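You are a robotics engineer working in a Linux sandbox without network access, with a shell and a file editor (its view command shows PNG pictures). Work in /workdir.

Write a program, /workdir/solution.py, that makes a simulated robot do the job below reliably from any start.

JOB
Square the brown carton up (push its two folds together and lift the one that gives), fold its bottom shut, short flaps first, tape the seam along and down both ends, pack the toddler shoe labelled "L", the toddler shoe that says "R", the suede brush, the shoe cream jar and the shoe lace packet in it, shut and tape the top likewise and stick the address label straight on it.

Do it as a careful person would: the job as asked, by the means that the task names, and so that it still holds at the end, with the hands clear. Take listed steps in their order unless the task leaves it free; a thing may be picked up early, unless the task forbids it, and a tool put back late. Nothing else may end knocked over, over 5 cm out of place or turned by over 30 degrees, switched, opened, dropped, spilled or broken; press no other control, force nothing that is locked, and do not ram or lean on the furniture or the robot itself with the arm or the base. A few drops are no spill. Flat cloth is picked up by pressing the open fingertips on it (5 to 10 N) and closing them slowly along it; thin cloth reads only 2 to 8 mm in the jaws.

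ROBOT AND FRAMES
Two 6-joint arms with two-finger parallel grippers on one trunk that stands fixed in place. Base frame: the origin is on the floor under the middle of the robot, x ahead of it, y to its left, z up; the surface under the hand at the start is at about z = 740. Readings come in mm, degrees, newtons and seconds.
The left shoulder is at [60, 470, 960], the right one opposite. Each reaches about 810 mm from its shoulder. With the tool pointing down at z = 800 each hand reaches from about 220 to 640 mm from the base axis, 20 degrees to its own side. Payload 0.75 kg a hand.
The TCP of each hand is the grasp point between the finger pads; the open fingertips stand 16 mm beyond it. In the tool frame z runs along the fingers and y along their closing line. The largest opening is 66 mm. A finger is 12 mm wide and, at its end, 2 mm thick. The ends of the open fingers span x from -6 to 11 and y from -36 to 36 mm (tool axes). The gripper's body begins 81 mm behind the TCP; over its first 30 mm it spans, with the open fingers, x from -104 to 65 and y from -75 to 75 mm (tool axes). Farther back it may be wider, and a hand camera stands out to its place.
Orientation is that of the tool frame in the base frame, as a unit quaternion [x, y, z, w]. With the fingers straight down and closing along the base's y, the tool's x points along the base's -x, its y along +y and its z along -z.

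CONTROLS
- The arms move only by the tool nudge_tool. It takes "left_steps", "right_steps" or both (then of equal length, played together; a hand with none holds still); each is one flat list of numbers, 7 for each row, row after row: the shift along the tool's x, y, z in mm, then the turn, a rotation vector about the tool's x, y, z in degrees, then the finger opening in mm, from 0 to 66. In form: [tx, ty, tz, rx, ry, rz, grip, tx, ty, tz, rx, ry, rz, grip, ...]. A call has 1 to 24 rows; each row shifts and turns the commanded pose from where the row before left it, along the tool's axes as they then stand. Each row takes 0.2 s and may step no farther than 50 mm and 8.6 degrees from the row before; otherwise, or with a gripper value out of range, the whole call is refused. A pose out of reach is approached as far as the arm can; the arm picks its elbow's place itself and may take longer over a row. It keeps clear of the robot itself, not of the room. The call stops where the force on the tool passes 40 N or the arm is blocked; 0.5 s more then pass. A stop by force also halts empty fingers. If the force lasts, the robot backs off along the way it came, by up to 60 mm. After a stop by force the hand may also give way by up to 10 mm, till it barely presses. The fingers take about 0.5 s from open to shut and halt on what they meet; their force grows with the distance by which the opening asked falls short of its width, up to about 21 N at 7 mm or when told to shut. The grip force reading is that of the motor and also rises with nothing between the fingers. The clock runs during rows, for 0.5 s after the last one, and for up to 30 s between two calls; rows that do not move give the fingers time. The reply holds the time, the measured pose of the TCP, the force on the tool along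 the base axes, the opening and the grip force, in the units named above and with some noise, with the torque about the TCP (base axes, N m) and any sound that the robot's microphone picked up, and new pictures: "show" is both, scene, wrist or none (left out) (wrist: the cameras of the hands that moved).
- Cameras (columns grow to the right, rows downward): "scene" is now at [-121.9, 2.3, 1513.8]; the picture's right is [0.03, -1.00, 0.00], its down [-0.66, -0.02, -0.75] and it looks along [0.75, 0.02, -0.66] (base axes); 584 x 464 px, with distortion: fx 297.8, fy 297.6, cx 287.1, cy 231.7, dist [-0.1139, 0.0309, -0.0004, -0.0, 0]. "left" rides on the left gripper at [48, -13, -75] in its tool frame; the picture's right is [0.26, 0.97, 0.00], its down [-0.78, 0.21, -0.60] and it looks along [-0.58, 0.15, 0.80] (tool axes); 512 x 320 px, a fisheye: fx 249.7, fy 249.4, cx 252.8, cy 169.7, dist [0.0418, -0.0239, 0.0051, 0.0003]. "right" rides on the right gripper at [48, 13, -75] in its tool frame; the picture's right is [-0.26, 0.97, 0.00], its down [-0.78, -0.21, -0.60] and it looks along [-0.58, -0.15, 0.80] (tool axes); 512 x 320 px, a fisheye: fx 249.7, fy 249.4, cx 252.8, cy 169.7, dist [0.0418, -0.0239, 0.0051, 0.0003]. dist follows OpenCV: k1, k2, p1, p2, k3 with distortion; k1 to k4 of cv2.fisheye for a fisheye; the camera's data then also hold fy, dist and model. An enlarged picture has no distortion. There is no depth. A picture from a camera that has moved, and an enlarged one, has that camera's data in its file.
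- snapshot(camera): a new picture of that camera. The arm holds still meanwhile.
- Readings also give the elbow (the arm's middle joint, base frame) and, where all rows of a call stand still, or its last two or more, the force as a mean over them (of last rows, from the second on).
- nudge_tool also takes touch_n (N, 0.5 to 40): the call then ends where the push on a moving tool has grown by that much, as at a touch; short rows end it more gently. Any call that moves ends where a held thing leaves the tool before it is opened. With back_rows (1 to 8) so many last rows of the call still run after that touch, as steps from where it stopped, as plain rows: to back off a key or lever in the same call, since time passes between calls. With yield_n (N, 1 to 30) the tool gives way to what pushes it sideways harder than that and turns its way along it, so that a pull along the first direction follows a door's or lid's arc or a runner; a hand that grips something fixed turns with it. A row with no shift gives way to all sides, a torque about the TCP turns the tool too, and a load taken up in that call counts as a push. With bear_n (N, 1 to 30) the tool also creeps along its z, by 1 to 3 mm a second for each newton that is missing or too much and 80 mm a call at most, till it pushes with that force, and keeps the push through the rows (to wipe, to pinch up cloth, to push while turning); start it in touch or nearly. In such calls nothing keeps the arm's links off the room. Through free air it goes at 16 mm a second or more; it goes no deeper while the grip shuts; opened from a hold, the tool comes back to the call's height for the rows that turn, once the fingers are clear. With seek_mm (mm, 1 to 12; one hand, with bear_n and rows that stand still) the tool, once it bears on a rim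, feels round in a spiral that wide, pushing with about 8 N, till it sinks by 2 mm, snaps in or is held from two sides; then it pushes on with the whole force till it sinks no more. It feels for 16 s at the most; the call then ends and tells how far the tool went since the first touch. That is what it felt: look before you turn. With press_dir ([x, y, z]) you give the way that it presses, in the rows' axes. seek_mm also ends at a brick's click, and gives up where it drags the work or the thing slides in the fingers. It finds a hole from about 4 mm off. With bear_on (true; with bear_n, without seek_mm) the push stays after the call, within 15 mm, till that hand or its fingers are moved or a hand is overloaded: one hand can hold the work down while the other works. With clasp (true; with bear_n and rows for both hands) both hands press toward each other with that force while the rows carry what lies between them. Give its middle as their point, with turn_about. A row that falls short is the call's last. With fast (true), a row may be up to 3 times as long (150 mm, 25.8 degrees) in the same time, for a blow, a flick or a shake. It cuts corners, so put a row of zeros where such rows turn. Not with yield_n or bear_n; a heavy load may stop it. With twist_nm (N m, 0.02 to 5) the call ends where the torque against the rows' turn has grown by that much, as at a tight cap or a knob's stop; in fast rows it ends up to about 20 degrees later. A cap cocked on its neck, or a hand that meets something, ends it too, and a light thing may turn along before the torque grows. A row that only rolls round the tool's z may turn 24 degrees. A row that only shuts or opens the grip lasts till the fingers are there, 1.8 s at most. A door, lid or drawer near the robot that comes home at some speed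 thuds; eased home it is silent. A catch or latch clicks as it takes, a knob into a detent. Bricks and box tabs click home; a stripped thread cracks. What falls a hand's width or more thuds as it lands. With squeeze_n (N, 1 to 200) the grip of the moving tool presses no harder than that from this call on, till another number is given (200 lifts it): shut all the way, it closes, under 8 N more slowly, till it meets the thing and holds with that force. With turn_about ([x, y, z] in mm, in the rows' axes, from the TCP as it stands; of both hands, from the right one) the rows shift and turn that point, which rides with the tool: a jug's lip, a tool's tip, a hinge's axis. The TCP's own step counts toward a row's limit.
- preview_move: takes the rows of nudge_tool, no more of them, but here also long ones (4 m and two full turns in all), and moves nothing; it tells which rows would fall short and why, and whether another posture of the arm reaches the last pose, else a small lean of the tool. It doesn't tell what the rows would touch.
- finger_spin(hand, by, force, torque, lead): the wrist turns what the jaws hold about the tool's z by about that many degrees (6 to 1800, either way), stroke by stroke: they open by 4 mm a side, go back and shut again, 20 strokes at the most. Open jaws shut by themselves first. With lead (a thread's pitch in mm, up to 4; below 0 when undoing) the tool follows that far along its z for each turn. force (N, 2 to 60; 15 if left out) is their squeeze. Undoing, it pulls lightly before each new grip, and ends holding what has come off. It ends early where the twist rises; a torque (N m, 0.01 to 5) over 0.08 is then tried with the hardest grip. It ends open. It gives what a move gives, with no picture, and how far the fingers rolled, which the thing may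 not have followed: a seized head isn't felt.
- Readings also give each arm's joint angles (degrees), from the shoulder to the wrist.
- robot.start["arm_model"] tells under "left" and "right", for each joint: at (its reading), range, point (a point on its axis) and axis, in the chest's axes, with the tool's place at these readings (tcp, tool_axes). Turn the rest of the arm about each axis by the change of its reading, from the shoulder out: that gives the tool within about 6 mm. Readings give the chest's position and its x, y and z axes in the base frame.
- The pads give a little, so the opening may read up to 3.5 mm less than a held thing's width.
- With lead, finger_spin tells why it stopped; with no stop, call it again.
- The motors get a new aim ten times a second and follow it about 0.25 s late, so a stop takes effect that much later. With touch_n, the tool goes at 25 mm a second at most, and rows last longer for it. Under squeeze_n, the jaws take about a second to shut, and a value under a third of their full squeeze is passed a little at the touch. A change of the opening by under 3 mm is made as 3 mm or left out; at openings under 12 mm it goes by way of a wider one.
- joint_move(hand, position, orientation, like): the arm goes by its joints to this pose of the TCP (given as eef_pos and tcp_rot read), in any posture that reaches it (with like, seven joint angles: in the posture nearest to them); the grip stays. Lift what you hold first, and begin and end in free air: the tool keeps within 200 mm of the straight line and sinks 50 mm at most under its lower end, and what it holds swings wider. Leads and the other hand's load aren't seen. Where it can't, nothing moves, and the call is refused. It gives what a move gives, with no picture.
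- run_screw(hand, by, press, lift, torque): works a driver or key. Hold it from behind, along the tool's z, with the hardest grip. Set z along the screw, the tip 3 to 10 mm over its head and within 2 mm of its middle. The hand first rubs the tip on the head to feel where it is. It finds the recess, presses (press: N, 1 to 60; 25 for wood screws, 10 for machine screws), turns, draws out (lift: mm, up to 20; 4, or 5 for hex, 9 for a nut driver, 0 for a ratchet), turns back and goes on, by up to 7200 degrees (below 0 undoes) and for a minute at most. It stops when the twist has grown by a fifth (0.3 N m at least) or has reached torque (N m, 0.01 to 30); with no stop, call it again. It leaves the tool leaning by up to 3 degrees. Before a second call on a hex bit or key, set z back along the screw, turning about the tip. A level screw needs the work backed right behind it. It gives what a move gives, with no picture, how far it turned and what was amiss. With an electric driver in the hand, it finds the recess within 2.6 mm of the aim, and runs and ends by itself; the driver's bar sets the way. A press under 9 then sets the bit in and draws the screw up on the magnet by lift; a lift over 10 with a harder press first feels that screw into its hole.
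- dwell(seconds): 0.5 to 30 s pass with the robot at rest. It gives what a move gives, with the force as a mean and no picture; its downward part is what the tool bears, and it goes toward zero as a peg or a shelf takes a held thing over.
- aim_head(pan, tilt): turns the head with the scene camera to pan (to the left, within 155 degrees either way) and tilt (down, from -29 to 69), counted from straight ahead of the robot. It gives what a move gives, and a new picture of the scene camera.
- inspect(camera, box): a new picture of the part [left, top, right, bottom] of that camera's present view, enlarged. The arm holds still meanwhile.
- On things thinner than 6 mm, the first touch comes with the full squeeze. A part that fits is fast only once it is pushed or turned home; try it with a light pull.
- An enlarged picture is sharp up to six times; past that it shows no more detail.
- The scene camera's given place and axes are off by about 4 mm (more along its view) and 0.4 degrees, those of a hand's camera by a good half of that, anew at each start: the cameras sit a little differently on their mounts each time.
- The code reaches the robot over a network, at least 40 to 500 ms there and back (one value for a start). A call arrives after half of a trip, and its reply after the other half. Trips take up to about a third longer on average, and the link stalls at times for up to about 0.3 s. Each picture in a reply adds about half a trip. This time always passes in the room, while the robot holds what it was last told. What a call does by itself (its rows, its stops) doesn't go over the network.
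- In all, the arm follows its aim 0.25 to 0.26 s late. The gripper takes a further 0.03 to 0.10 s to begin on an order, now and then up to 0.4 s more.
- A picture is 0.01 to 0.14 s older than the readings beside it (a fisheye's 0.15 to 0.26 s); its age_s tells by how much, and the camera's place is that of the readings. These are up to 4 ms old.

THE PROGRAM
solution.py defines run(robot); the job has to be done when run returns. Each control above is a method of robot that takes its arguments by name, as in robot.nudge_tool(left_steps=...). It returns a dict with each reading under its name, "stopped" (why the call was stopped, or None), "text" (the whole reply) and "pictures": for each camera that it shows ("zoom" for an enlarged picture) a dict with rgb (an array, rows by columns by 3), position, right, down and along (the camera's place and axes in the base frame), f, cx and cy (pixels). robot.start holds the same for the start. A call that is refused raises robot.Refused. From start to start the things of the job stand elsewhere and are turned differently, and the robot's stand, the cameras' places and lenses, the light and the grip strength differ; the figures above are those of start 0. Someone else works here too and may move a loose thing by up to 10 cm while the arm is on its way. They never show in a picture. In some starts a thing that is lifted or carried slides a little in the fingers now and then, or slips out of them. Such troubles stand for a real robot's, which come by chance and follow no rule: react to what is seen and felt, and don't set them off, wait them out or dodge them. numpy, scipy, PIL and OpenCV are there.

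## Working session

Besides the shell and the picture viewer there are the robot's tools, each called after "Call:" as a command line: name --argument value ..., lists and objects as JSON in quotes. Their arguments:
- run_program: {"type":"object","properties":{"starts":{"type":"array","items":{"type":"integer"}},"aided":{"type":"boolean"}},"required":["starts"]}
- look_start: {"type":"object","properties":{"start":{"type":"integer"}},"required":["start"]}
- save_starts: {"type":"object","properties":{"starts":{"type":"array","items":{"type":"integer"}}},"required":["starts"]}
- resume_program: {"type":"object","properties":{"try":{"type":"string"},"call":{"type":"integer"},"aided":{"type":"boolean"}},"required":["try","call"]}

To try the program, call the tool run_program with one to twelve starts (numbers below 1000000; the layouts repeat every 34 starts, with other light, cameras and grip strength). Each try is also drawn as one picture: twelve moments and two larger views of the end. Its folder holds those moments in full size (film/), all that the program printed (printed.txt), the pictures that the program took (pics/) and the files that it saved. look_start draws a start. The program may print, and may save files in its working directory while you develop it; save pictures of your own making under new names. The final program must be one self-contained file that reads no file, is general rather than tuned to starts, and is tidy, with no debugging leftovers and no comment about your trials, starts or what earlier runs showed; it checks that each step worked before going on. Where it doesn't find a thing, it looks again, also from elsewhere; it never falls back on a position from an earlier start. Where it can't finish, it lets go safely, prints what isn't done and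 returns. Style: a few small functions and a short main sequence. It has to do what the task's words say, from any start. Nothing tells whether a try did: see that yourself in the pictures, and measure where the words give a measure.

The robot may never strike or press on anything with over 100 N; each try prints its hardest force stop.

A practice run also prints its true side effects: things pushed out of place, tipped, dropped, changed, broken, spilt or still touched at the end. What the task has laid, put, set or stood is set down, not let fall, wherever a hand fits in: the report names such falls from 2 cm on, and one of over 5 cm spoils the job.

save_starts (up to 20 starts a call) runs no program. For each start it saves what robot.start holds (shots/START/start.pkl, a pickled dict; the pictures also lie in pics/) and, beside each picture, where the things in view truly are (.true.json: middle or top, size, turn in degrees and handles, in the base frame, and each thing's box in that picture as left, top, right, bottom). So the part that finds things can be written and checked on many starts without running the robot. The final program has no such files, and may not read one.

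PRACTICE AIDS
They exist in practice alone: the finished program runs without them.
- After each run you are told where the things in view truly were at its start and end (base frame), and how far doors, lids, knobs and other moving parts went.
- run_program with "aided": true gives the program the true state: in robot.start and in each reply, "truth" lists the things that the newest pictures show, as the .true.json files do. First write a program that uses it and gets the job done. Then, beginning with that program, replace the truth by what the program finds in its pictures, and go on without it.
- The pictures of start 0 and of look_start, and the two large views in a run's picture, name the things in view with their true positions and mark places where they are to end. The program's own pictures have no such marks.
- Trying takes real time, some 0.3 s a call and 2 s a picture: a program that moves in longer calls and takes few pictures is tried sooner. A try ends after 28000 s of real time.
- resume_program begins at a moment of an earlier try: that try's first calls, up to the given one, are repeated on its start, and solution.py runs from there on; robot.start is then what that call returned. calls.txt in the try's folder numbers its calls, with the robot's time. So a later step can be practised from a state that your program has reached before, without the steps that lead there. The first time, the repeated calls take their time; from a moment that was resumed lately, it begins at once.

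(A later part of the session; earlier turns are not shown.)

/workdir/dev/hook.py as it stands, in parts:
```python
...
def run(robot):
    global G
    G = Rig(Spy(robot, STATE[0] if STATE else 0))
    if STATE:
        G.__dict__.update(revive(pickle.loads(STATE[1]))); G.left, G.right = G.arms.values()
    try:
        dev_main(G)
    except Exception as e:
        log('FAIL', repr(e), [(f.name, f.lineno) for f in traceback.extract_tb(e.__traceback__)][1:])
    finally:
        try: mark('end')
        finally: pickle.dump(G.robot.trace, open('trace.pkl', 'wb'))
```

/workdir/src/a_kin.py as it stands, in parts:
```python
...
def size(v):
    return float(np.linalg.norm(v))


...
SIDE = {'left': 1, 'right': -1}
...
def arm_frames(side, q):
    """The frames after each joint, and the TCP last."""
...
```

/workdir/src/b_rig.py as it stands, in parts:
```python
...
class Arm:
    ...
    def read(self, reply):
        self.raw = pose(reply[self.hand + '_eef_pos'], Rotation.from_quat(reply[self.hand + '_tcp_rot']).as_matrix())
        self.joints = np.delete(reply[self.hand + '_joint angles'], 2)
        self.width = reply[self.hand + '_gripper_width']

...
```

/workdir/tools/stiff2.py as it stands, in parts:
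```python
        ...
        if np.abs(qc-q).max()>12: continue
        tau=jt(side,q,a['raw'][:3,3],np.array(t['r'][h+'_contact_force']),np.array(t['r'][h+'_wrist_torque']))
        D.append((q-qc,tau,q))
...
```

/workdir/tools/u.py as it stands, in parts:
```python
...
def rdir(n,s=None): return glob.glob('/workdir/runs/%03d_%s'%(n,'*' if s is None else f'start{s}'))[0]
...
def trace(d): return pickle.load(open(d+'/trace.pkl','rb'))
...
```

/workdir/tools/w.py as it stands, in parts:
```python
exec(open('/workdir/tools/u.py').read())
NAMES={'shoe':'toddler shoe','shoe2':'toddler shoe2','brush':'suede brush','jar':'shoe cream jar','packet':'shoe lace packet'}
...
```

```bash
cd /workdir; cat > tools/tv.py <<'EOF'
"""tv.py run start from to: calls with each moved hand's offset from its aim (calibrated-free), joint deviation and the truth"""
exec(open('/workdir/tools/u.py').read())
d=rdir(int(sys.argv[1]),sys.argv[2]); T=trace(d); a,b=map(int,sys.argv[3:5]); last=None
def fl(tr):
    o=[]
    for t in tr:
        if 'carton' in t['name'] and 'inside' not in t['name']:
            n=t['name'][13:].replace(' flap','').replace('back','K').replace('front','F').replace('left','L').replace('right','R').replace(' bottom','b').replace(' top','t').replace(' wall','w')
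            if 'now' not in t: o.append('%s y%.0f t%s'%([int(x) for x in t['centre']],t['yaw'],t['tilt']))
            elif abs(t['now'])>=1 and n not in('Kw','Rw'): o.append('%s=%.0f'%(n,t['now']))
    return ' '.join(sorted(o))
for e in T:
    if a<=e['n']<=b:
        s='%d %s %s'%(e['n'],e['name'][:5],'/'.join(x for x in e['at'] if x not in('move','dev_main') and not x.startswith('st_'))[-22:]); r=e['r']
        for h,side in SIDE.items():
            if h+'_eef_pos' in r and (last is None or e['n']==a or size(e['q'][h]-last['q'][h])>1e-6 or r['stopped']):
                q=np.delete(r[h+'_joint angles'],2); off=(arm_frames(side,q)[-1]-arm_frames(side,e['q'][h])[-1])[:3,3]
                s+=' |%s %s off %s F %s q3 %d q5 %d'%(h[0],e['aim'][h][:3,3].astype(int),off.round().astype(int),np.round(r[h+'_contact_force']).astype(int),q[2],q[4])
        print(s.replace('[ ','[').replace('  ',' ').replace('  ',' '),fl(r.get('truth',[])) if e['pics'] else '',r.get('heard') or '',(r.get('stopped') or '')[:90])
    last=e
EOF
for s in 12 27 6 29; do echo "## $s"; cut -c1-200 runs/067_start$s/log.txt; done
```

```text
## 12
     T flat [441, 100, 742] y-90 t0 inside[396, 100, 828] y-90 tNone
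flat (441 100 0) (441 100 0) res 0.14 467
placard (710 0 0) high (375 -10 62) flat goal (430 100 -10)
== survey call 32 t 53.4 real 47 cpu 3
     T flat Fb=0 Kb=0 Kw=178 Lb=0 Lw=2 Rb=-0 [436, 98, 742] y-96 t0 inside[392, 102, 828] y-96 tNone
slid (436 98 -6) (430 100 -10)
== slide call 41 t 68.8 real 62 cpu 4
     T lifted Kb=0 Kw=100 Lb=0 Lw=80 Rb=-0 Rw=80 [442, 97, 742] y-96 t0 inside[397, 101, 829] y-96 tNone
     T held Kb=0 Kw=86 Lb=0 Lw=94 Rb=-0 Rw=94 [441, 98, 742] y-96 t0 inside[397, 102, 828] y-96 tNone
  #61  l [437 128 935] off [ 8.6 -5.8 40.5] dq [-0.4 -3.8 -0.8  1.  -0.8 -0.5] w 0.0 q [ 39  18  95  14  43 -35]
== square call 62 t 105.3 real 118 cpu 4
     T right short Kb=-1 Kw=88 Lb=0 Lw=92 Rb=40 Rw=92 [452, 108, 742] y-92 t0 inside[407, 110, 828] y-92 tNone
  #77  r [440  31 930] off [ 8.3 12.3 54.8] dq [ 0.  -3.8 -1.4  0.5 -1.8 -0.2] w 0.0 q [  50   36   69    9   42 -102]
     T both shorts Kb=-0 Kw=94 Lb=39 Lw=86 Rb=40 Rw=86 [462, 110, 742] y-99 t0 inside[418, 117, 829] y-99 tNone
== shorts call 89 t 157.8 real 180 cpu 4
     T stood Fb=-2 Ft=1 Kb=-2 Kw=96 Lb=39 Rb=40 Rw=84 [338, -87, 876] y-27 t90 inside[377, -9, 921] y-27 tNone
== stand call 106 t 186.8 real 204 cpu 4
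   #115 STOP ['st_bottom', 'shut', 'sink_shorts', 'move'] stopped in row 10 (right hand): the force on the tool passed its limit at 43 N (the readings are from after the stop); the commanded pose is n
FAIL Trouble('stopped in row 10 (right hand): the force on the tool passed its limit at 43 N (the readings are from after the stop); the commanded pose is now the measured one') [('dev_main', 1504), (
== end call 115 t 208.4 real 217 cpu 5
## 27
     T flat [290, 147, 742] y-79 t0 inside[246, 138, 828] y-79 tNone
flat (290 146 11) (290 147 11) res 0.14 323
placard (640 5 0) high (375 5 62) flat goal (400 161 5)
== survey call 33 t 64.7 real 60 cpu 4
     T flat Kb=0 Kw=178 Lb=0 Lw=2 Rb=0 [396, 161, 742] y-85 t0 inside[352, 157, 828] y-85 tNone
slid (396 161 5) (400 161 5)
== slide call 40 t 81.3 real 81 cpu 4
     T lifted Kb=0 Kw=96 Lb=0 Lw=84 Rb=0 Rw=84 [402, 149, 742] y-84 t0 inside[358, 144, 828] y-84 tNone
     T held Fb=0 Kb=0 Kw=157 Lb=0 Lw=23 Rb=0 [398, 226, 742] y-87 t0 inside[353, 224, 828] y-87 tNone
  #60  l [382 186 900] off [ 0.9  1.6 -0. ] dq [-0.3  0.1  0.   0.3 -0.  -0.6] w 0.0 q [ 37   9 113  13  39 -25]
== square call 61 t 122.8 real 137 cpu 5
     T right short Fb=0 Kb=0 Kw=157 Lb=0 Lw=23 [398, 226, 742] y-87 t0 inside[353, 224, 828] y-87 tNone
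FAIL Trouble('a place is out of reach of the right arm') [('dev_main', 1504), ('st_shorts', 1442), ('change_hands', 888), ('go', 407)]
== end call 69 t 140.2 real 152 cpu 5
## 6
     T flat [395, 34, 742] y-105 t0 inside[352, 46, 828] y-105 tNone
flat (394 38 -15) (395 34 -15) res 0.13 409
placard (655 -115 0) high (375 -40 62) flat goal (385 38 0)
== survey call 37 t 55.5 real 56 cpu 4
     T flat Fb=0 Kw=178 Lb=0 Lw=2 Rb=0 [388, 37, 742] y-92 t0 inside[343, 38, 828] y-92 tNone
slid (388 37 -2) (385 38 0)
== slide call 46 t 69.3 real 74 cpu 4
     T lifted Kb=0 Kw=99 Lb=0 Lw=81 Rb=0 Rw=81 [392, 28, 742] y-91 t0 inside[348, 29, 829] y-91 tNone
     T held Kb=0 Kw=84 Lb=0 Lw=96 Rb=0 Rw=96 [391, 29, 742] y-91 t0 inside[346, 30, 828] y-91 tNone
  #66  l [387  60 935] off [ 9.3 -7.  43.6] dq [-0.3 -3.9 -1.   0.  -1.  -0.1] w 0.0 q [ 50  22  89   4  46 -14]
== square call 67 t 101.8 real 125 cpu 4
   #72 STOP ['dev_main', 'st_shorts', 'fold_lying', 'move'] stopped in row 15 (left hand): the force on the tool passed its limit at 43 N (the readings are from after the stop); the commanded pose is 
FAIL Trouble('stopped in row 15 (left hand): the force on the tool passed its limit at 43 N (the readings are from after the stop); the commanded pose is now the measured one') [('dev_main', 1504), ('
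== end call 72 t 110.5 real 139 cpu 4
## 29
     T flat Lb=0 Lw=2 [425, 200, 742] y-85 t0 inside[380, 196, 828] y-85 tNone
flat (424 202 5) (425 200 5) res 0.11 462
placard (650 105 -2) high (375 -10 62) flat goal (400 187 5)
== survey call 39 t 58.6 real 57 cpu 5
     T flat Fb=0 Kb=0 Kw=178 Lb=0 Lw=2 Rb=0 [404, 188, 742] y-85 t0 inside[359, 184, 828] y-85 tNone
slid (404 188 5) (400 187 5)
== slide call 46 t 71.2 real 70 cpu 5
   #53 STOP ['dev_main', 'st_square', 'lift_fold', 'move'] stopped in row 2 (left hand): the force on the tool passed its limit at 40 N (the readings are from after the stop); the commanded pose is no
FAIL Trouble('stopped in row 2 (left hand): the force on the tool passed its limit at 40 N (the readings are from after the stop); the commanded pose is now the measured one') [('dev_main', 1504), ('s
== end call 53 t 80.7 real 83 cpu 5
```

```bash
cd /workdir && python3 tools/tv.py 67 12 42 72; python3 tools/tv.py 67 27 46 60;  python3 tools/tv.py 67 29 47 53
```

```text
42 joint lift_fold/go/swing |l [440 235 833] off [0 0 -1] F [1 0 3] q3 106 q5 44 |r [381 -162 856] off [3 1 5] F [1 1 -5] q3 102 q5 48   
43 joint lift_fold/go/swing |r [394 -202 842] off [-1 -1 -5] F [6 4 -2] q3 108 q5 43   
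44 nudge lift_fold |l [440 235 773] off [0 1 -1] F [2 -1 3] q3 107 q5 37 |r [394 -202 777] off [2 -2 0] F [2 0 4] q3 110 q5 34 Lw=2 [436, 98, 742] y-96 t0  
45 nudge lift_fold/settle Lw=2 [436, 98, 742] y-96 t0  
46 nudge lift_fold/settle Lw=2 [436, 98, 742] y-96 t0  
47 nudge lift_fold |l [440 235 753] off [-2 0 2] F [-14 8 16] q3 106 q5 37 |r [394 -202 762] off [-2 -1 -3] F [1 0 4] q3 110 q5 32 Lw=2 [436, 98, 742] y-96 t0  
48 nudge lift_fold |l [439 226 753] off [3 4 2] F [-12 16 22] q3 106 q5 36 |r [395 -192 762] off [-1 3 -1] F [-6 -4 3] q3 108 q5 32 Lw=2 [437, 102, 742] y-96 t0  
49 nudge lift_fold |l [429 205 757] off [15 23 -1] F [0 26 5] q3 105 q5 36 |r [397 -170 773] off [ 3 -20 -10] F [-6 -27 0] q3 108 q5 32 Lw=3 [441, 101, 742] y-96 t0  
50 nudge lift_fold |r [396 -171 773] off [ 2 -20 -13] F [ 6 -18 -1] q3 109 q5 30 Lw=2 [440, 101, 742] y-96 t0  
51 nudge lift_fold |r [396 -170 785] off [ 2 -20 -13] F [ 6 -18 -4] q3 110 q5 30 Lw=6 [440, 101, 742] y-96 t0  
52 nudge lift_fold |l [430 207 756] off [15 21 0] F [0 23 5] q3 105 q5 36 |r [395 -171 796] off [ 3 -18 -9] F [ 6 -15 -2] q3 111 q5 29 Lw=11 [440, 101, 742] y-96 t0  
53 nudge lift_fold |l [431 211 755] off [13 17 1] F [4 18 8] q3 105 q5 36 |r [395 -172 806] off [ 5 -15 -6] F [ 6 -12 -2] q3 112 q5 29 Lw=16 [441, 100, 742] y-96 t0  
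54 nudge lift_fold |l [437 224 751] off [8 5 4] F [4 8 7] q3 105 q5 36 |r [403 -52 920] off [6 -9 6] F [-10 -19 10] q3 97 q5 29 Lw=80 [441, 97, 742] y-96 t0  
55 inspe _flat/zoom_carton/zoom Lw=80 [442, 97, 742] y-96 t0  
56 nudge press_square |l [437 83 971] off [-3 -1 -2] F [-6 7 1] q3 83 q5 49   
57 nudge press_square/settle   
58 nudge press_square/settle   
59 nudge press_square |l [429 91 907] off [4 -3 25] F [-3 3 26] q3 87 q5 45   
60 nudge press_square |l [427 133 894] off [9 -5 40] F [-5 6 28] q3 94 q5 42 |r [407 -82 921] off [1 -1 0] F [5 8 -2] q3 102 q5 27   
61 inspe _flat/zoom_carton/zoom Lw=94 [441, 98, 742] y-96 t0  
62 dwell as_main/_run_code/mark   
63 joint fold_lying/go/swing |r [305 -95 890] off [1 1 1] F [6 5 -4] q3 137 q5 -32   
64 nudge fold_lying |r [311 -45 860] off [-1 -1 2] F [-2 -6 4] q3 128 q5 -33   
65 nudge fold_lying/settle   
66 nudge fold_lying/settle   
67 nudge fold_lying |r [384 29 860] off [-16 9 -5] F [-12 -8 3] q3 100 q5 -27   
68 nudge fold_lying   
69 nudge fold_lying/settle   
70 nudge fold_lying |r [298 -133 1000] off [0 -2 2] F [6 5 -2] q3 137 q5 -16   
71 inspe _flat/zoom_carton/zoom Lw=92 Rb=40 [452, 108, 742] y-92 t0  
72 joint change_hands/go/swing |r [442 -29 1009] off [1 -1 -1] F [-7 -7 -2] q3 75 q5 48   
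46 nudge lift_fold |l [374 297 753] off [0 0 1] F [-5 1 6] q3 128 q5 30 |r [412 -142 762] off [-1 3 4] F [-6 -2 12] q3 96 q5 37 Lw=2 [396, 161, 742] y-85 t0  
47 nudge lift_fold |l [374 288 753] off [1 1 2] F [-6 5 4] q3 127 q5 30 |r [411 -132 762] off [0 -1 -2] F [-7 -8 3] q3 94 q5 38 Lw=2 [397, 163, 742] y-85 t0  
48 nudge lift_fold |l [371 271 757] off [6 18 -4] F [-9 27 2] q3 127 q5 30 |r [404 -106 773] off [13 -25 -10] F [-2 -28 -1] q3 93 q5 38 Lw=3 [399, 165, 742] y-84 t0  
49 nudge lift_fold |r [404 -107 774] off [11 -25 -12] F [11 -14 -6] q3 95 q5 36 Lw=2 [399, 164, 742] y-85 t0  
50 nudge lift_fold |r [403 -106 785] off [12 -25 -11] F [ 7 -18 -3] q3 96 q5 35 Lw=6 [399, 164, 742] y-85 t0  
51 nudge lift_fold |l [372 273 757] off [7 15 -3] F [-8 24 3] q3 126 q5 30 |r [403 -107 796] off [11 -23 -11] F [11 -15 -3] q3 97 q5 34 Lw=11 [399, 164, 742] y-85 t0  
52 nudge lift_fold |l [372 276 756] off [7 11 -1] F [-1 15 3] q3 126 q5 30 |r [404 -109 805] off [12 -19 -6] F [10 -9 -2] q3 98 q5 34 Lw=15 [401, 163, 742] y-84 t0  
53 nudge lift_fold |l [373 286 752] off [5 3 1] F [3 5 6] q3 127 q5 30 |r [391 7 920] off [7 -8 0] F [-6 -17 2] q3 85 q5 30 Lw=84 [402, 149, 742] y-84 t0  
54 inspe _flat/zoom_carton/zoom Lw=84 [402, 149, 742] y-84 t0  
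55 nudge press_square |l [399 134 971] off [-1 1 -1] F [-7 7 -2] q3 100 q5 46   
56 nudge press_square/settle   
57 nudge press_square/settle   
58 nudge press_square |l [391 142 910] off [0 -1 1] F [1 -1 4] q3 105 q5 40   
59 nudge press_square |l [381 184 900] off [1 2 -1] F [1 0 3] q3 112 q5 39 |r [405 -33 921] off [0 -1 0] F [6 9 -1] q3 92 q5 27   
60 inspe _flat/zoom_carton/zoom Lw=23 [398, 226, 742] y-87 t0  
47 joint lift_fold/go/swing |l [382 324 833] off [2 0 0] F [2 -1 2] q3 126 q5 41 |r [421 -78 856] off [0 1 2] F [1 0 -5] q3 79 q5 56   
48 joint lift_fold/go/swing |r [420 -115 842] off [1 0 0] F [10 8 -1] q3 87 q5 52   
49 nudge lift_fold |l [382 324 773] off [1 0 1] F [1 0 3] q3 127 q5 34 |r [420 -115 777] off [1 -1 0] F [2 1 3] q3 90 q5 43 Lw=2 [404, 188, 742] y-85 t0  
50 nudge lift_fold/settle Lw=2 [404, 188, 742] y-85 t0  
51 nudge lift_fold/settle Lw=2 [404, 188, 742] y-85 t0  
52 nudge lift_fold |l [382 324 753] off [-2 0 2] F [-12 6 17] q3 127 q5 33 |r [420 -115 762] off [0 -1 2] F [-2 1 7] q3 90 q5 41 Lw=2 [404, 188, 742] y-85 t0  
53 nudge lift_fold |l [382 315 753] off [0 6 4] F [0 -1 2] q3 126 q5 33 |r [419 -105 762] off [2 -1 0] F [2 2 0] q3 88 q5 42 Lw=2 [404, 186, 742] y-85 t0  stopped in row 2 (left hand): the force on the tool passed its limit at 40 N (the readings
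```

```bash
cd /workdir && python3 tools/tv.py 67 12 73 115 | grep -v "settle *$"; ls runs/067_start12/film
```

```text
73 nudge change_hands |l [427 133 894] off [17 -2 41] F [5 2 31] q3 94 q5 42 |r [444 32 951] off [-1 0 0] F [-8 -8 -1] q3 65 q5 44   
76 nudge change_hands |r [432 18 875] off [9 12 54] F [2 4 34] q3 68 q5 41   
77 nudge change_hands |l [375 296 991] off [-1 -4 -1] F [6 -4 0] q3 120 q5 49   
78 joint fold_lying/go/swing |l [488 399 937] off [0 1 -1] F [0 -2 4] q3 134 q5 -5   
79 joint fold_lying/go/swing |l [345 318 890] off [1 0 0] F [2 -2 2] q3 148 q5 -62   
80 nudge fold_lying |l [343 268 860] off [-1 -1 -2] F [-4 2 3] q3 148 q5 -58   
83 nudge fold_lying |l [405 183 860] off [-1 7 -5] F [-18 24 7] q3 139 q5 -42   
84 nudge fold_lying   
86 nudge fold_lying |l [343 357 1000] off [0 0 -2] F [1 -1 -5] q3 141 q5 -73   
87 nudge _run_code |r [426 -141 975] off [1 1 0] F [7 7 0] q3 96 q5 47   
88 inspe _flat/zoom_carton/zoom Lb=39 Lw=86 Rb=40 [462, 110, 742] y-99 t0  
89 dwell as_main/_run_code/mark   
90 joint stand_up/go/swing |l [422 285 1005] off [-1 0 1] F [0 0 -1] q3 138 q5 -3   
91 joint stand_up/go/swing |l [309 251 1030] off [1 1 0] F [4 -7 -2] q3 162 q5 51   
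92 nudge stand_up |l [303 146 920] off [2 -1 1] F [0 4 4] q3 146 q5 78   
95 nudge stand_up |l [351 114 915] off [-2 4 0] F [-3 4 3] q3 137 q5 73   
97 nudge stand_up/jaws   
98 nudge stand_up |l [427 60 1006] off [12 5 -3] F [8 -8 0] q3 72 q5 58   
99 nudge stand_up   
102 nudge stand_up |l [427 60 982] off [2 -1 5] F [2 0 6] q3 76 q5 54   
103 nudge stand_up/jaws   
104 nudge stand_up |l [397 226 1085] off [0 -1 2] F [6 -6 2] q3 95 q5 62   
105 inspe _work/zoom_carton/zoom Fb=-2 Ft=1 Kb=-2 Lb=39 Rb=40 [338, -87, 876] y-27 t90  
106 dwell as_main/_run_code/mark   
107 nudge shut/sink_shorts |r [461 -37 991] off [-1 -2 0] F [1 -2 4] q3 55 q5 70   
110 nudge shut/sink_shorts |r [450 -31 912] off [-8 15 27] F [-4 3 24] q3 66 q5 56   
111 nudge shut/sink_shorts |r [433 -50 1034] off [-1 0 2] F [1 0 -5] q3 58 q5 74   
112 nudge shut/sink_shorts |r [305 42 991] off [-3 1 0] F [1 1 4] q3 66 q5 65   
115 nudge shut/sink_shorts |l [397 226 1085] off [-1 2 2] F [0 1 -1] q3 96 q5 62 |r [316 36 912] off [3 9 76] F [-5 -9 -3] q3 71 q5 56   stopped in row 10 (right hand): the force on the tool passed its limit at 43 N (the readin
00_0s.png
01_20s.png
02_48s.png
03_66s.png
04_75s.png
05_79s.png
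06_86s.png
07_97s.png
08_117s.png
09_140s.png
10_176s.png
11_209s.png
```

View /workdir/runs/067_start12/film.png

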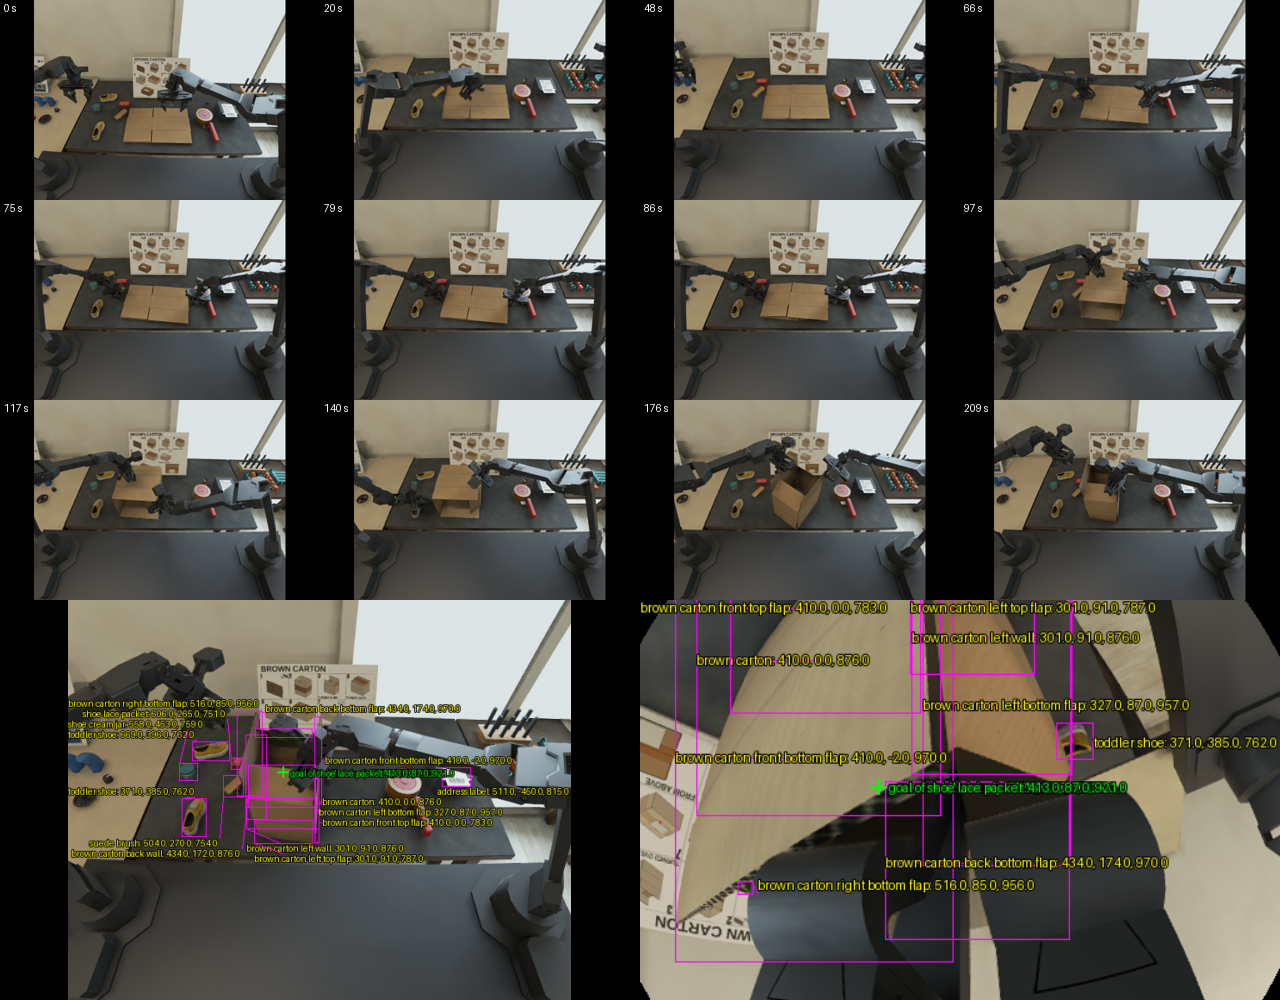

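```bash
cd /workdir && wc -l src/*.py dev/*.py && cat src/a_kin.py
```

```text
   231 src/a_kin.py
   215 src/b_rig.py
   114 src/c_view.py
    95 src/d_cal.py
   107 src/e_things.py
    42 src/f_carton.py
   221 src/g_fold.py
    87 src/h_tape.py
   116 src/i_pack.py
    67 src/j_plan.py
   206 dev/base.py
    24 dev/c12.py
    42 dev/e1.py
    23 dev/e10.py
    22 dev/e11.py
    15 dev/e12.py
     8 dev/e13.py
    10 dev/e14.py
    22 dev/e15.py
    21 dev/e16.py
    15 dev/e2.py
    24 dev/e3.py
    16 dev/e4.py
    26 dev/e5.py
     8 dev/e6.py
    17 dev/e7.py
    18 dev/e8.py
    10 dev/e9.py
    90 dev/hook.py
    31 dev/j1.py
    50 dev/j2.py
    35 dev/j3.py
    21 dev/j4.py
    33 dev/j5.py
     4 dev/j6.py
     4 dev/j7.py
    35 dev/j8.py
     5 dev/k1.py
    14 dev/k2.py
   187 dev/kin.py
    23 dev/m.py
   187 dev/p1.py
   129 dev/p2.py
    30 dev/s1.py
   119 dev/t.py
     1 dev/until.py
    15 dev/x1.py
    20 dev/x2.py
     4 dev/x3.py
  2859 total
"""Squares a flat carton up, shuts and tapes its bottom, packs it, shuts and tapes its top and labels it.

Lengths are in mm and angles in degrees; a pose is a 4 x 4 matrix in the base frame.
"""
from contextlib import suppress
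from functools import cache
from itertools import product

import cv2
import numpy as np
from scipy.ndimage import map_coordinates
from scipy.spatial.transform import Rotation


class Trouble(Exception):
    """A step did not go as it should."""


def expect(holds, otherwise):
    if not holds:
        raise Trouble(otherwise)


# ---------------------------------------------------------------- geometry

TABLE = 740.0
AHEAD, LEFT, UP = np.eye(3)


def vec(*a):
    return np.array(a, float)


def size(v):
    return float(np.linalg.norm(v))


def sin(degrees):
    return np.sin(np.radians(degrees))


def cos(degrees):
    return np.cos(np.radians(degrees))


def wrap(degrees, period=360):
    return (degrees + period / 2) % period - period / 2


def bearing(v):
    return np.degrees(np.arctan2(v[1], v[0]))


def from_rotvec(v):
    return cv2.Rodrigues(np.radians(np.asarray(v, float)))[0]


def rotvec(m):
    return Rotation.from_matrix(m).as_rotvec(degrees=True)


def pose(p=(0, 0, 0), r=None):
    t = np.eye(4)
    t[:3, 3] = p
    if r is not None:
        t[:3, :3] = r
    return t


def move_by(x=0, y=0, z=0):
    return pose((x, y, z))


def turn(axis, degrees):
    return pose(r=from_rotvec(axis * degrees))


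def spot(x, y, yaw, height=0):
    return pose((x, y, TABLE + height)) @ turn(UP, yaw)


def yaw_of(t):
    return bearing(t[:3, 0])


def inv(t):
    return pose(-t[:3, :3].T @ t[:3, 3], t[:3, :3].T)


def at(t, p):
    return np.asarray(p, float) @ t[:3, :3].T + t[:3, 3]


def shifted(t, d):
    return pose(t[:3, 3] + d, t[:3, :3])


def raised(t, d):
    return shifted(t, UP * d)


def back(t, d):
    return t @ move_by(z=-d)


def gap(a, b):
    return size(a[:3, 3] - b[:3, 3])


def twist(a, b):
    return rotvec(a[:3, :3].T @ b[:3, :3])


def blend(a, b, s):
    return pose(a[:3, 3] + s * (b[:3, 3] - a[:3, 3]), a[:3, :3] @ from_rotvec(s * twist(a, b)))


def densely(poses, n=3):
    return [blend(a, b, s) for a, b in zip(poses, poses[1:]) for s in np.arange(n) / n] + [poses[-1]]


def point(tip, az, el, roll=0):
    """The TCP pose with the fingertips at tip, pointing to azimuth az and el below the level.

    At roll 0 the fingers close level and the hand camera is underneath."""
    return back(pose(tip) @ turn(UP, az) @ turn(LEFT, el + 90) @ turn(UP, roll), 16)


def box(frame, low, high):
    low, high = vec(*low), vec(*high)
    return frame @ pose((low + high) / 2), abs(high - low) / 2


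def shell(low, high, step=28):
    """Points on the faces of a box."""
    grid = [np.linspace(a, b, 2 + int(abs(b - a) / step)) for a, b in zip(low, high)]
    points = np.array(list(product(*grid)))
    return points[((points == low) | (points == high)).any(1)]


def distance(points, boxes):
    """The least distance of any of the points from any of the boxes, below zero inside one."""
    frames, halves = map(np.array, zip(*boxes))
    d = np.abs((points - frames[:, None, :3, 3]) @ frames[:, :3, :3]) - halves[:, None]
    return float((np.linalg.norm(np.maximum(d, 0), axis=2) + np.minimum(d.max(2), 0)).min())


# ---------------------------------------------------------------- the arms' build

SIDE = {'left': 1, 'right': -1}
UPPER, FORE, HAND, BEND = 305.9, 300.0, 200.0, 11.31
LIMITS = np.array([[-175, -104, 2, -175, -105, -175], [175, 70, 178, 175, 126, 175]], float)
GRIPPER = [((-22, -75, -108), (22, 75, -81)), ((20, -26, -100), (65, 26, -70)), ((-105, -23, -150), (-20, 23, -98)),
           ((-30, -32, -225), (30, 32, -108))]
GRIPPER_POINTS = np.vstack([shell(*part) for part in GRIPPER])
STAND = box(pose(), (-300, -620, 800), (195, 620, 833))
FIXTURES = [STAND, box(pose(), (-300, -2000, 600), (2000, 2000, TABLE)), box(pose(), (-280, -60, 800), (-90, 60, 1600))]


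def finger_points(side, width):
    return np.vstack([np.linspace((6 * x, side * (width / 2 + 2 * y), 16), (22 * x, side * (width / 2 + 28 * y), -65), 6)
                      for x in (-1, 1) for y in (0, 1)])


@cache
def hand_points(width):
    return np.vstack([GRIPPER_POINTS, finger_points(1, width), finger_points(-1, width)])


def shoulder(side):
    return vec(60, 470 * side, 960)


def arm_frames(side, q):
    """The frames after each joint, and the TCP last."""
    links = [pose(shoulder(side)), pose(), move_by(UPPER * sin(BEND), 0, UPPER * cos(BEND)), pose(), move_by(z=FORE), pose()]
    frames, t = [], pose()
    for link, axis, angle in zip(links, (-side * UP, LEFT, LEFT, -side * UP, LEFT, -side * UP), q):
        t = t @ link @ turn(axis, angle)
        frames.append(t)
    return frames + [t @ move_by(z=HAND)]


def torques(side, frames, where, force):
    """What a force at that place in the tool frame does to each joint, in N m."""
    hinges = [-side * f[:3, 2] if i in (0, 3, 5) else f[:3, 1] for i, f in enumerate(frames[:6])]
    return (hinges * np.cross([at(frames[6], where) - f[:3, 3] for f in frames[:6]], force)).sum(1) / 1000


def arm_boxes(side, q, width=66):
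    f = arm_frames(side, q)
    fingers = [((-12, -width / 2 - 12, -25), (12, width / 2 + 12, 16)), ((-22, -width / 2 - 28, -81), (22, width / 2 + 28, -25))]
    return [box(f[0], (-110, -80, -130), (80, 80, 40)), box(f[1], (-30, -35, 0), (85, 35, 320)),
            box(f[2], (-35, -45, -30), (35, 45, FORE))] + [box(f[6], *part) for part in GRIPPER + fingers]


def postures(side, t):
    """The joint angles (elbow up, wrist either way) that give the TCP pose t."""
    w = t[:3, 3] - HAND * t[:3, 2] - shoulder(side)
    d = size(w)
    if not 100 < d < UPPER + FORE - 0.5:
        return []
    q1 = -side * bearing(w)
    q2 = bearing((w[2], size(w[:2]))) - np.degrees(np.arccos((UPPER ** 2 + d * d - FORE ** 2) / (2 * UPPER * d))) - BEND
    q3 = BEND + np.degrees(np.arccos((d * d - UPPER ** 2 - FORE ** 2) / (2 * UPPER * FORE)))
    m = (turn(UP, -side * q1) @ turn(LEFT, q2 + q3)).T @ t
    q5 = np.degrees(np.arccos(np.clip(m[2, 2], -1, 1)))
    return [vec(q1, q2, q3, -side * bearing(s * m[:2, 2]), s * q5, -side * bearing((-s * m[2, 0], s * m[2, 1]))) for s in (1, -1)]


def nearest(qs, near):
    return min((near + wrap(q - near) for q in qs), key=lambda q: np.abs(q - near).sum())


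def joint_room(q):
    return float(np.min(np.minimum(q - LIMITS[0], LIMITS[1] - q)))


def tracks(side, path):
    """For each wrist posture: the least room to a limit or a singular posture along the path, and its joint angles."""
    choices = [postures(side, t) for t in path]
    found = []
    for q in choices[0] if all(choices) else []:
        track = np.array([q := nearest(qs, q) for qs in choices])
        jump = np.abs(np.diff(track, axis=0, prepend=track[:1])).max()
        found.append((min(joint_room(track), track[:, 2].min() - 35, np.abs(track[:, 4]).min() - 5, 70 - jump), track))
    return found


def room(side, path):
    return max((r for r, _ in tracks(side, path)), default=-99)
```

```bash
cd /workdir && cat src/b_rig.py src/f_carton.py
```

```text
# ---------------------------------------------------------------- moving the arms

class Arm:
    """One arm: what it reads, what it was told, and how its true pose differs from the reading."""

    def __init__(self, hand, reply):
        self.hand, self.side = hand, SIDE[hand]
        self.zero, self.shift, self.mount = np.zeros(6), np.zeros(3), pose()
        self.drag, self.trim = np.zeros(6), np.zeros(6)
        self.grip, self.burden, self.cargo = 66.0, np.zeros(4), np.zeros((0, 3))
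        self.read(reply)
        self.rebase()

    def read(self, reply):
        self.raw = pose(reply[self.hand + '_eef_pos'], Rotation.from_quat(reply[self.hand + '_tcp_rot']).as_matrix())
        self.joints = np.delete(reply[self.hand + '_joint angles'], 2)
        self.width = reply[self.hand + '_gripper_width']

    def rebase(self):
        self.sent, self.aim, self.q = self.raw, self.tcp, self.joints.copy()

    def error(self, q):
        """What turns a pose as read at the joint angles q into the true one."""
        return shifted(arm_frames(self.side, q + self.zero)[-1], self.shift) @ inv(arm_frames(self.side, q)[-1])

    @property
    def tcp(self):
        return self.error(self.joints) @ self.raw

    def solve(self, t):
        qs = [q - self.zero for q in postures(self.side, shifted(t, -self.shift))]
        if not qs or joint_room(nearest(qs, self.q)) < 0:
            raise Trouble(f'a place is out of reach of the {self.hand} arm')
        return nearest(qs, self.q)

    def lead(self, t):
        """The pose to ask for so that the soft joints, with their friction and load, come to rest at t."""
        q = self.solve(t)
        self.drag = np.clip(self.drag + (q - self.q) / 0.4, -1, 1)
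        self.trim = self.trim * np.exp(-np.abs(q - self.q).max() / 15)
        self.q, self.aim = q, t
        f = arm_frames(self.side, q)
        held = torques(self.side, f, self.burden[:3], -UP * self.burden[3])
        load = held[1] + sum(m * size(f[i][:2, 3] - f[0][:2, 3]) for i, m in ((2, 0.0085), (4, 0.0060), (6, 0.0045)))
        friction = vec(0.13, 0.58 + 0.09 * load, 0.42 + 0.15 * held[2], 0.05, 0.3, 0.15)
        sag = vec(0, 0.28 + 0.18 * load, 0.25, 0, 0.05, 0) + held * vec(0, 0.06, 0.25, 1.2, 1.1, 5.5)
        return arm_frames(self.side, q - sag + friction * self.drag + self.trim)[-1]

    def pushing(self, t, force, where=(0, 0, 16)):
        """The pose to aim at so that the hand, held up at t, pushes with that force."""
        q = self.solve(t) + self.zero
        give = torques(self.side, arm_frames(self.side, q), where, force) * vec(0.4, 0.24, 0.3, 1.1, 0.8, 4.5)
        return shifted(arm_frames(self.side, q + give)[-1], self.shift)

    def rows_to(self, goal, n):
        rows = []
        for k in range(n, 0, -1):
            step = blend(self.sent, goal, 1 / k)
            rows.append([*(inv(self.sent) @ step)[:3, 3], *twist(self.sent, step), self.grip])
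            self.sent = step
        return np.round(rows, 4).tolist()

    def clearance(self, q, blocks):
        f = arm_frames(self.side, q + self.zero)
        hand = at(f[6], np.vstack([hand_points(self.grip), self.cargo]))
        forearm = np.linspace(f[2][:3, 3], f[4][:3, 3], 7)
        return min(distance(hand, blocks + arm_boxes(self.side, q)[:2]), distance(forearm, blocks) - 45)


def route(arm, goal, blocks):
    """Joint angles to pass through, in straight lines of joint space, so that the arm keeps clear of the blocks."""
    reach = vec(9, 9, 7, 3, 4, 2)
    span = lambda a, b: size((a - b) * reach)
    ends = [(q, arm.clearance(q, blocks) - 4) for q in (arm.joints, goal)]

    def free(a, b):
        way = np.linspace(a, b, 2 + int(span(a, b) / 25))
        way = np.random.default_rng(0).permutation(way)
        return all(arm.clearance(q, blocks) > min(35, *(c + 0.12 * span(q, e) for e, c in ends)) for q in way)

    if free(arm.joints, goal):
        return [goal]
    rng, trees = np.random.default_rng(1), ([[arm.joints]], [[goal]])
    for n in range(600):
        via = arm.joints + rng.uniform() * (goal - arm.joints) + rng.normal(0, 60 + n, 6) / reach
        via = np.clip(via, LIMITS[0] + vec(12, 12, 43, 12, 12, 12), LIMITS[1] - vec(12, 12, 40, 12, 12, 12))
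        ways = [min(tree, key=lambda way: span(way[-1], via)) + [via] for tree in trees]
        joined = [free(*way[-2:]) for way in ways]
        if all(joined):
            return ways[0][1:] + ways[1][-2::-1]
        for tree, way, ok in zip(trees, ways, joined):
            tree += [way] * ok
    raise Trouble(f'the {arm.hand} arm finds no free way')


class Rig:
    """The robot, with what is known of the things on the table."""

    def __init__(self, robot):
        self.robot = robot
        self.arms = {hand: Arm(hand, robot.start) for hand in SIDE}
        self.left, self.right = self.arms.values()
        self.blocks, self.heard = {}, []
        self.head_mount, self.overview = pose(), None

    def call(self, control, **args):
        try:
            reply = getattr(self.robot, control)(**args)
        except self.robot.Refused as refusal:
            raise Trouble(f'{control} was refused: {refusal}')
        if 'left_eef_pos' in reply:
            for arm in self.arms.values():
                arm.read(reply)
        self.heard.append(str(reply.get('heard')))
        if reply.get('stopped'):
            for arm in self.arms.values():
                arm.rebase()
            raise Trouble(reply['stopped'])
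        return reply

    def move(self, speed=150, spin=40, grip=None, rest=0, **paths):
        """Leads one hand or both through poses; grip is one opening or one for each hand."""
        paths = {self.arms[hand]: [p] if isinstance(p, np.ndarray) else p for hand, p in paths.items()}
        for arm in paths if grip is not None else []:
            arm.grip = grip[arm.hand] if isinstance(grip, dict) else grip
        steps = [[arm.aim for arm in paths]]
        for k in range(max(map(len, paths.values()))):
            legs = [(a, p[min(k, len(p) - 1)]) for a, p in zip(steps[-1], paths.values())]
            n = 1 + int(max(max(gap(a, b) / min(speed / 5, 35), size(twist(a, b)) / min(spin / 5, 6.5)) for a, b in legs) - 1e-6)
            steps += [[blend(a, b, (i + 1) / n) for a, b in legs] for i in range(n)]
        rows = {arm.hand + '_steps': [] for arm in paths}
        try:
            for step in steps[1:] + steps[-1:] * rest:
                goals = {arm: arm.lead(t) for arm, t in zip(paths, step)}
                n = 1 + int(max(max(gap(arm.sent, t) / 48, size(twist(arm.sent, t)) / 8.4) for arm, t in goals.items()))
                for arm, t in goals.items():
                    rows[arm.hand + '_steps'] += arm.rows_to(t, n)
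        except Trouble:
            for arm in paths:
                self.swing(arm.hand, arm.joints)
            raise
        for k in range(0, len(next(iter(rows.values()))), 24):
            self.call('nudge_tool', **{name: sum(r[k:k + 24], []) for name, r in rows.items()})

    def settle(self, *hands, tries=2):
        """Takes out what is left between aim and pose in free air."""
        for _ in range(tries):
            off = [arm for arm in map(self.arms.get, hands) if gap(arm.tcp, arm.aim) > 1.5]
            for arm in off:
                arm.trim = arm.trim + np.clip(0.9 * (arm.q - arm.solve(arm.tcp)), -2, 2)
            if off:
                self.move(rest=1, **{arm.hand: arm.aim for arm in off})

    def jaws(self, hand, width):
        self.move(grip=width, rest=2, **{hand: self.arms[hand].aim})
        return self.arms[hand].width

    def swing(self, hand, q):
        arm = self.arms[hand]
        arm.q, arm.trim, arm.drag = q, np.zeros(6), np.sign(np.round(q - arm.joints))
        arm.sent = arm.lead(shifted(arm_frames(arm.side, q + arm.zero)[-1], arm.shift))
        self.call('joint_move', hand=hand, position=arm.sent[:3, 3].tolist(), like=np.insert(q, 2, 0).tolist(),
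                  orientation=Rotation.from_matrix(arm.sent[:3, :3]).as_quat().tolist())

    def obstacles(self, hand):
        other = self.right if hand == 'left' else self.left
        return FIXTURES + sum(self.blocks.values(), []) + arm_boxes(other.side, other.joints + other.zero, other.width)

    def go(self, hand, path, grip=None):
        """Takes the hand round all that is known to the start of the path, in the posture that suits the whole path."""
        arm = self.arms[hand]
        found = [(r, track[0] - arm.zero, track) for r, track in tracks(arm.side, [shifted(t, -arm.shift) for t in path])]
        if not found:
            raise Trouble(f'a place is out of reach of the {hand} arm')
        _, goal, _ = min(found, key=lambda f: np.abs(f[1] - arm.joints).max() + np.abs(f[2][:, 3]).mean() + 30 * max(0, 12 - f[0]))
        start = arm.joints
        for via in route(arm, goal, self.obstacles(hand)):
            for q in straight_parts(arm.side, start, via):
                self.swing(hand, q)
            start = via
        if grip is not None:
            arm.grip = grip

    def park(self, *hands):
        for hand in hands:
            self.go(hand, [point((300, 490 * SIDE[hand], 1060), 0, 80)])

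    def snap(self, hand):
        arm = self.arms[hand]
        view = View(self.call('nudge_tool', show='wrist', **{hand + '_steps': [0] * 6 + [arm.grip]})['pictures'][hand])
        view.pose = arm.error(arm.joints) @ view.pose @ arm.mount
        hide_fingers(view, arm.side, arm.width)
        return view

    def zoom(self, centre, half):
        """The scene camera's view of what lies within half of centre."""
        high, wide = self.overview.rgb.shape[:2]
        reach = min(half * self.overview.f[1] / size(centre - self.overview.pose[:3, 3]), high / 2 - 1) * vec(wide / high, 1)
        middle = np.clip(self.overview.project(centre)[0], reach, (wide, high) - reach)
        view = View(self.call('inspect', camera='scene', box=[int(v) for v in (*middle - reach, *middle + reach)])['pictures']['zoom'])
        view.pose = view.pose @ self.head_mount
        for arm in self.arms.values():
            for frame, half in arm_boxes(arm.side, arm.joints + arm.zero, arm.width):
                view.hide(at(frame, shell(-half - 4, half + 4, 999)))
        return view


def straight_parts(side, a, b):
    """Splits a joint move till the tool keeps near the straight line of each part, as joint_move demands."""
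    way = np.array([arm_frames(side, q)[-1][:3, 3] for q in np.linspace(a, b, 7)])
    if np.linalg.norm(way - np.linspace(way[0], way[-1], 7), axis=1).max() < 150 and way[:, 2].min() > way[[0, -1], 2].min() - 30:
        return [b]
    return straight_parts(side, a, (a + b) / 2) + straight_parts(side, (a + b) / 2, b)


# ---------------------------------------------------------------- the carton

LYING = move_by(z=88.5) @ turn(LEFT, -90)
ON_FLAPS, UPRIGHT, LID = 137, 52, 54
FAR, NEAR = 270, 90


def hinge(wall, angle):
    """The frame of an upper flap, x out of its outer face and z along it; a wall is named by the way it faces."""
    return turn(UP, wall) @ pose((120, 0, 47) if wall % 180 else (85, 0, 50.5)) @ turn(LEFT, -angle)


def on_flap(wall, angle, up, along=0, off=5):
    return at(hinge(wall, angle), (off, along, up))


def panels(frame, upper, lower):
    """The walls and flaps as boxes; the frame is the carton's middle, with x across the seam and y along it toward the robot."""
    parts = []
    for wall, high, low in zip((0, 90, 180, 270), upper, lower):
        out, half, length = (120, 85, 82.5) if wall % 180 else (85, 120, 86.4)
        parts.append(box(frame @ turn(UP, wall), (out, -half - 2, -50.5), (out + 3.5, half + 2, 50.5)))
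        for flap in (hinge(wall, high), turn(UP, wall) @ turn(AHEAD, 180) @ turn(UP, -wall) @ hinge(wall, low)):
            parts.append(box(frame @ flap, (0, 2.8 - half, 0), (3.5, half - 2.8, length)))
    return parts


def corners(boxes, step=999):
    return np.vstack([at(frame, shell(-half, half, step)) for frame, half in boxes])


def flat_box(flat):
    return box(flat, (-137, -290, 0), (137, 120, 14))


def flaps(right=0, near=0, left=0, far=0):
    return vec(left, near, right, far)


SHUT = flaps(90, 90, 90, 90)
```

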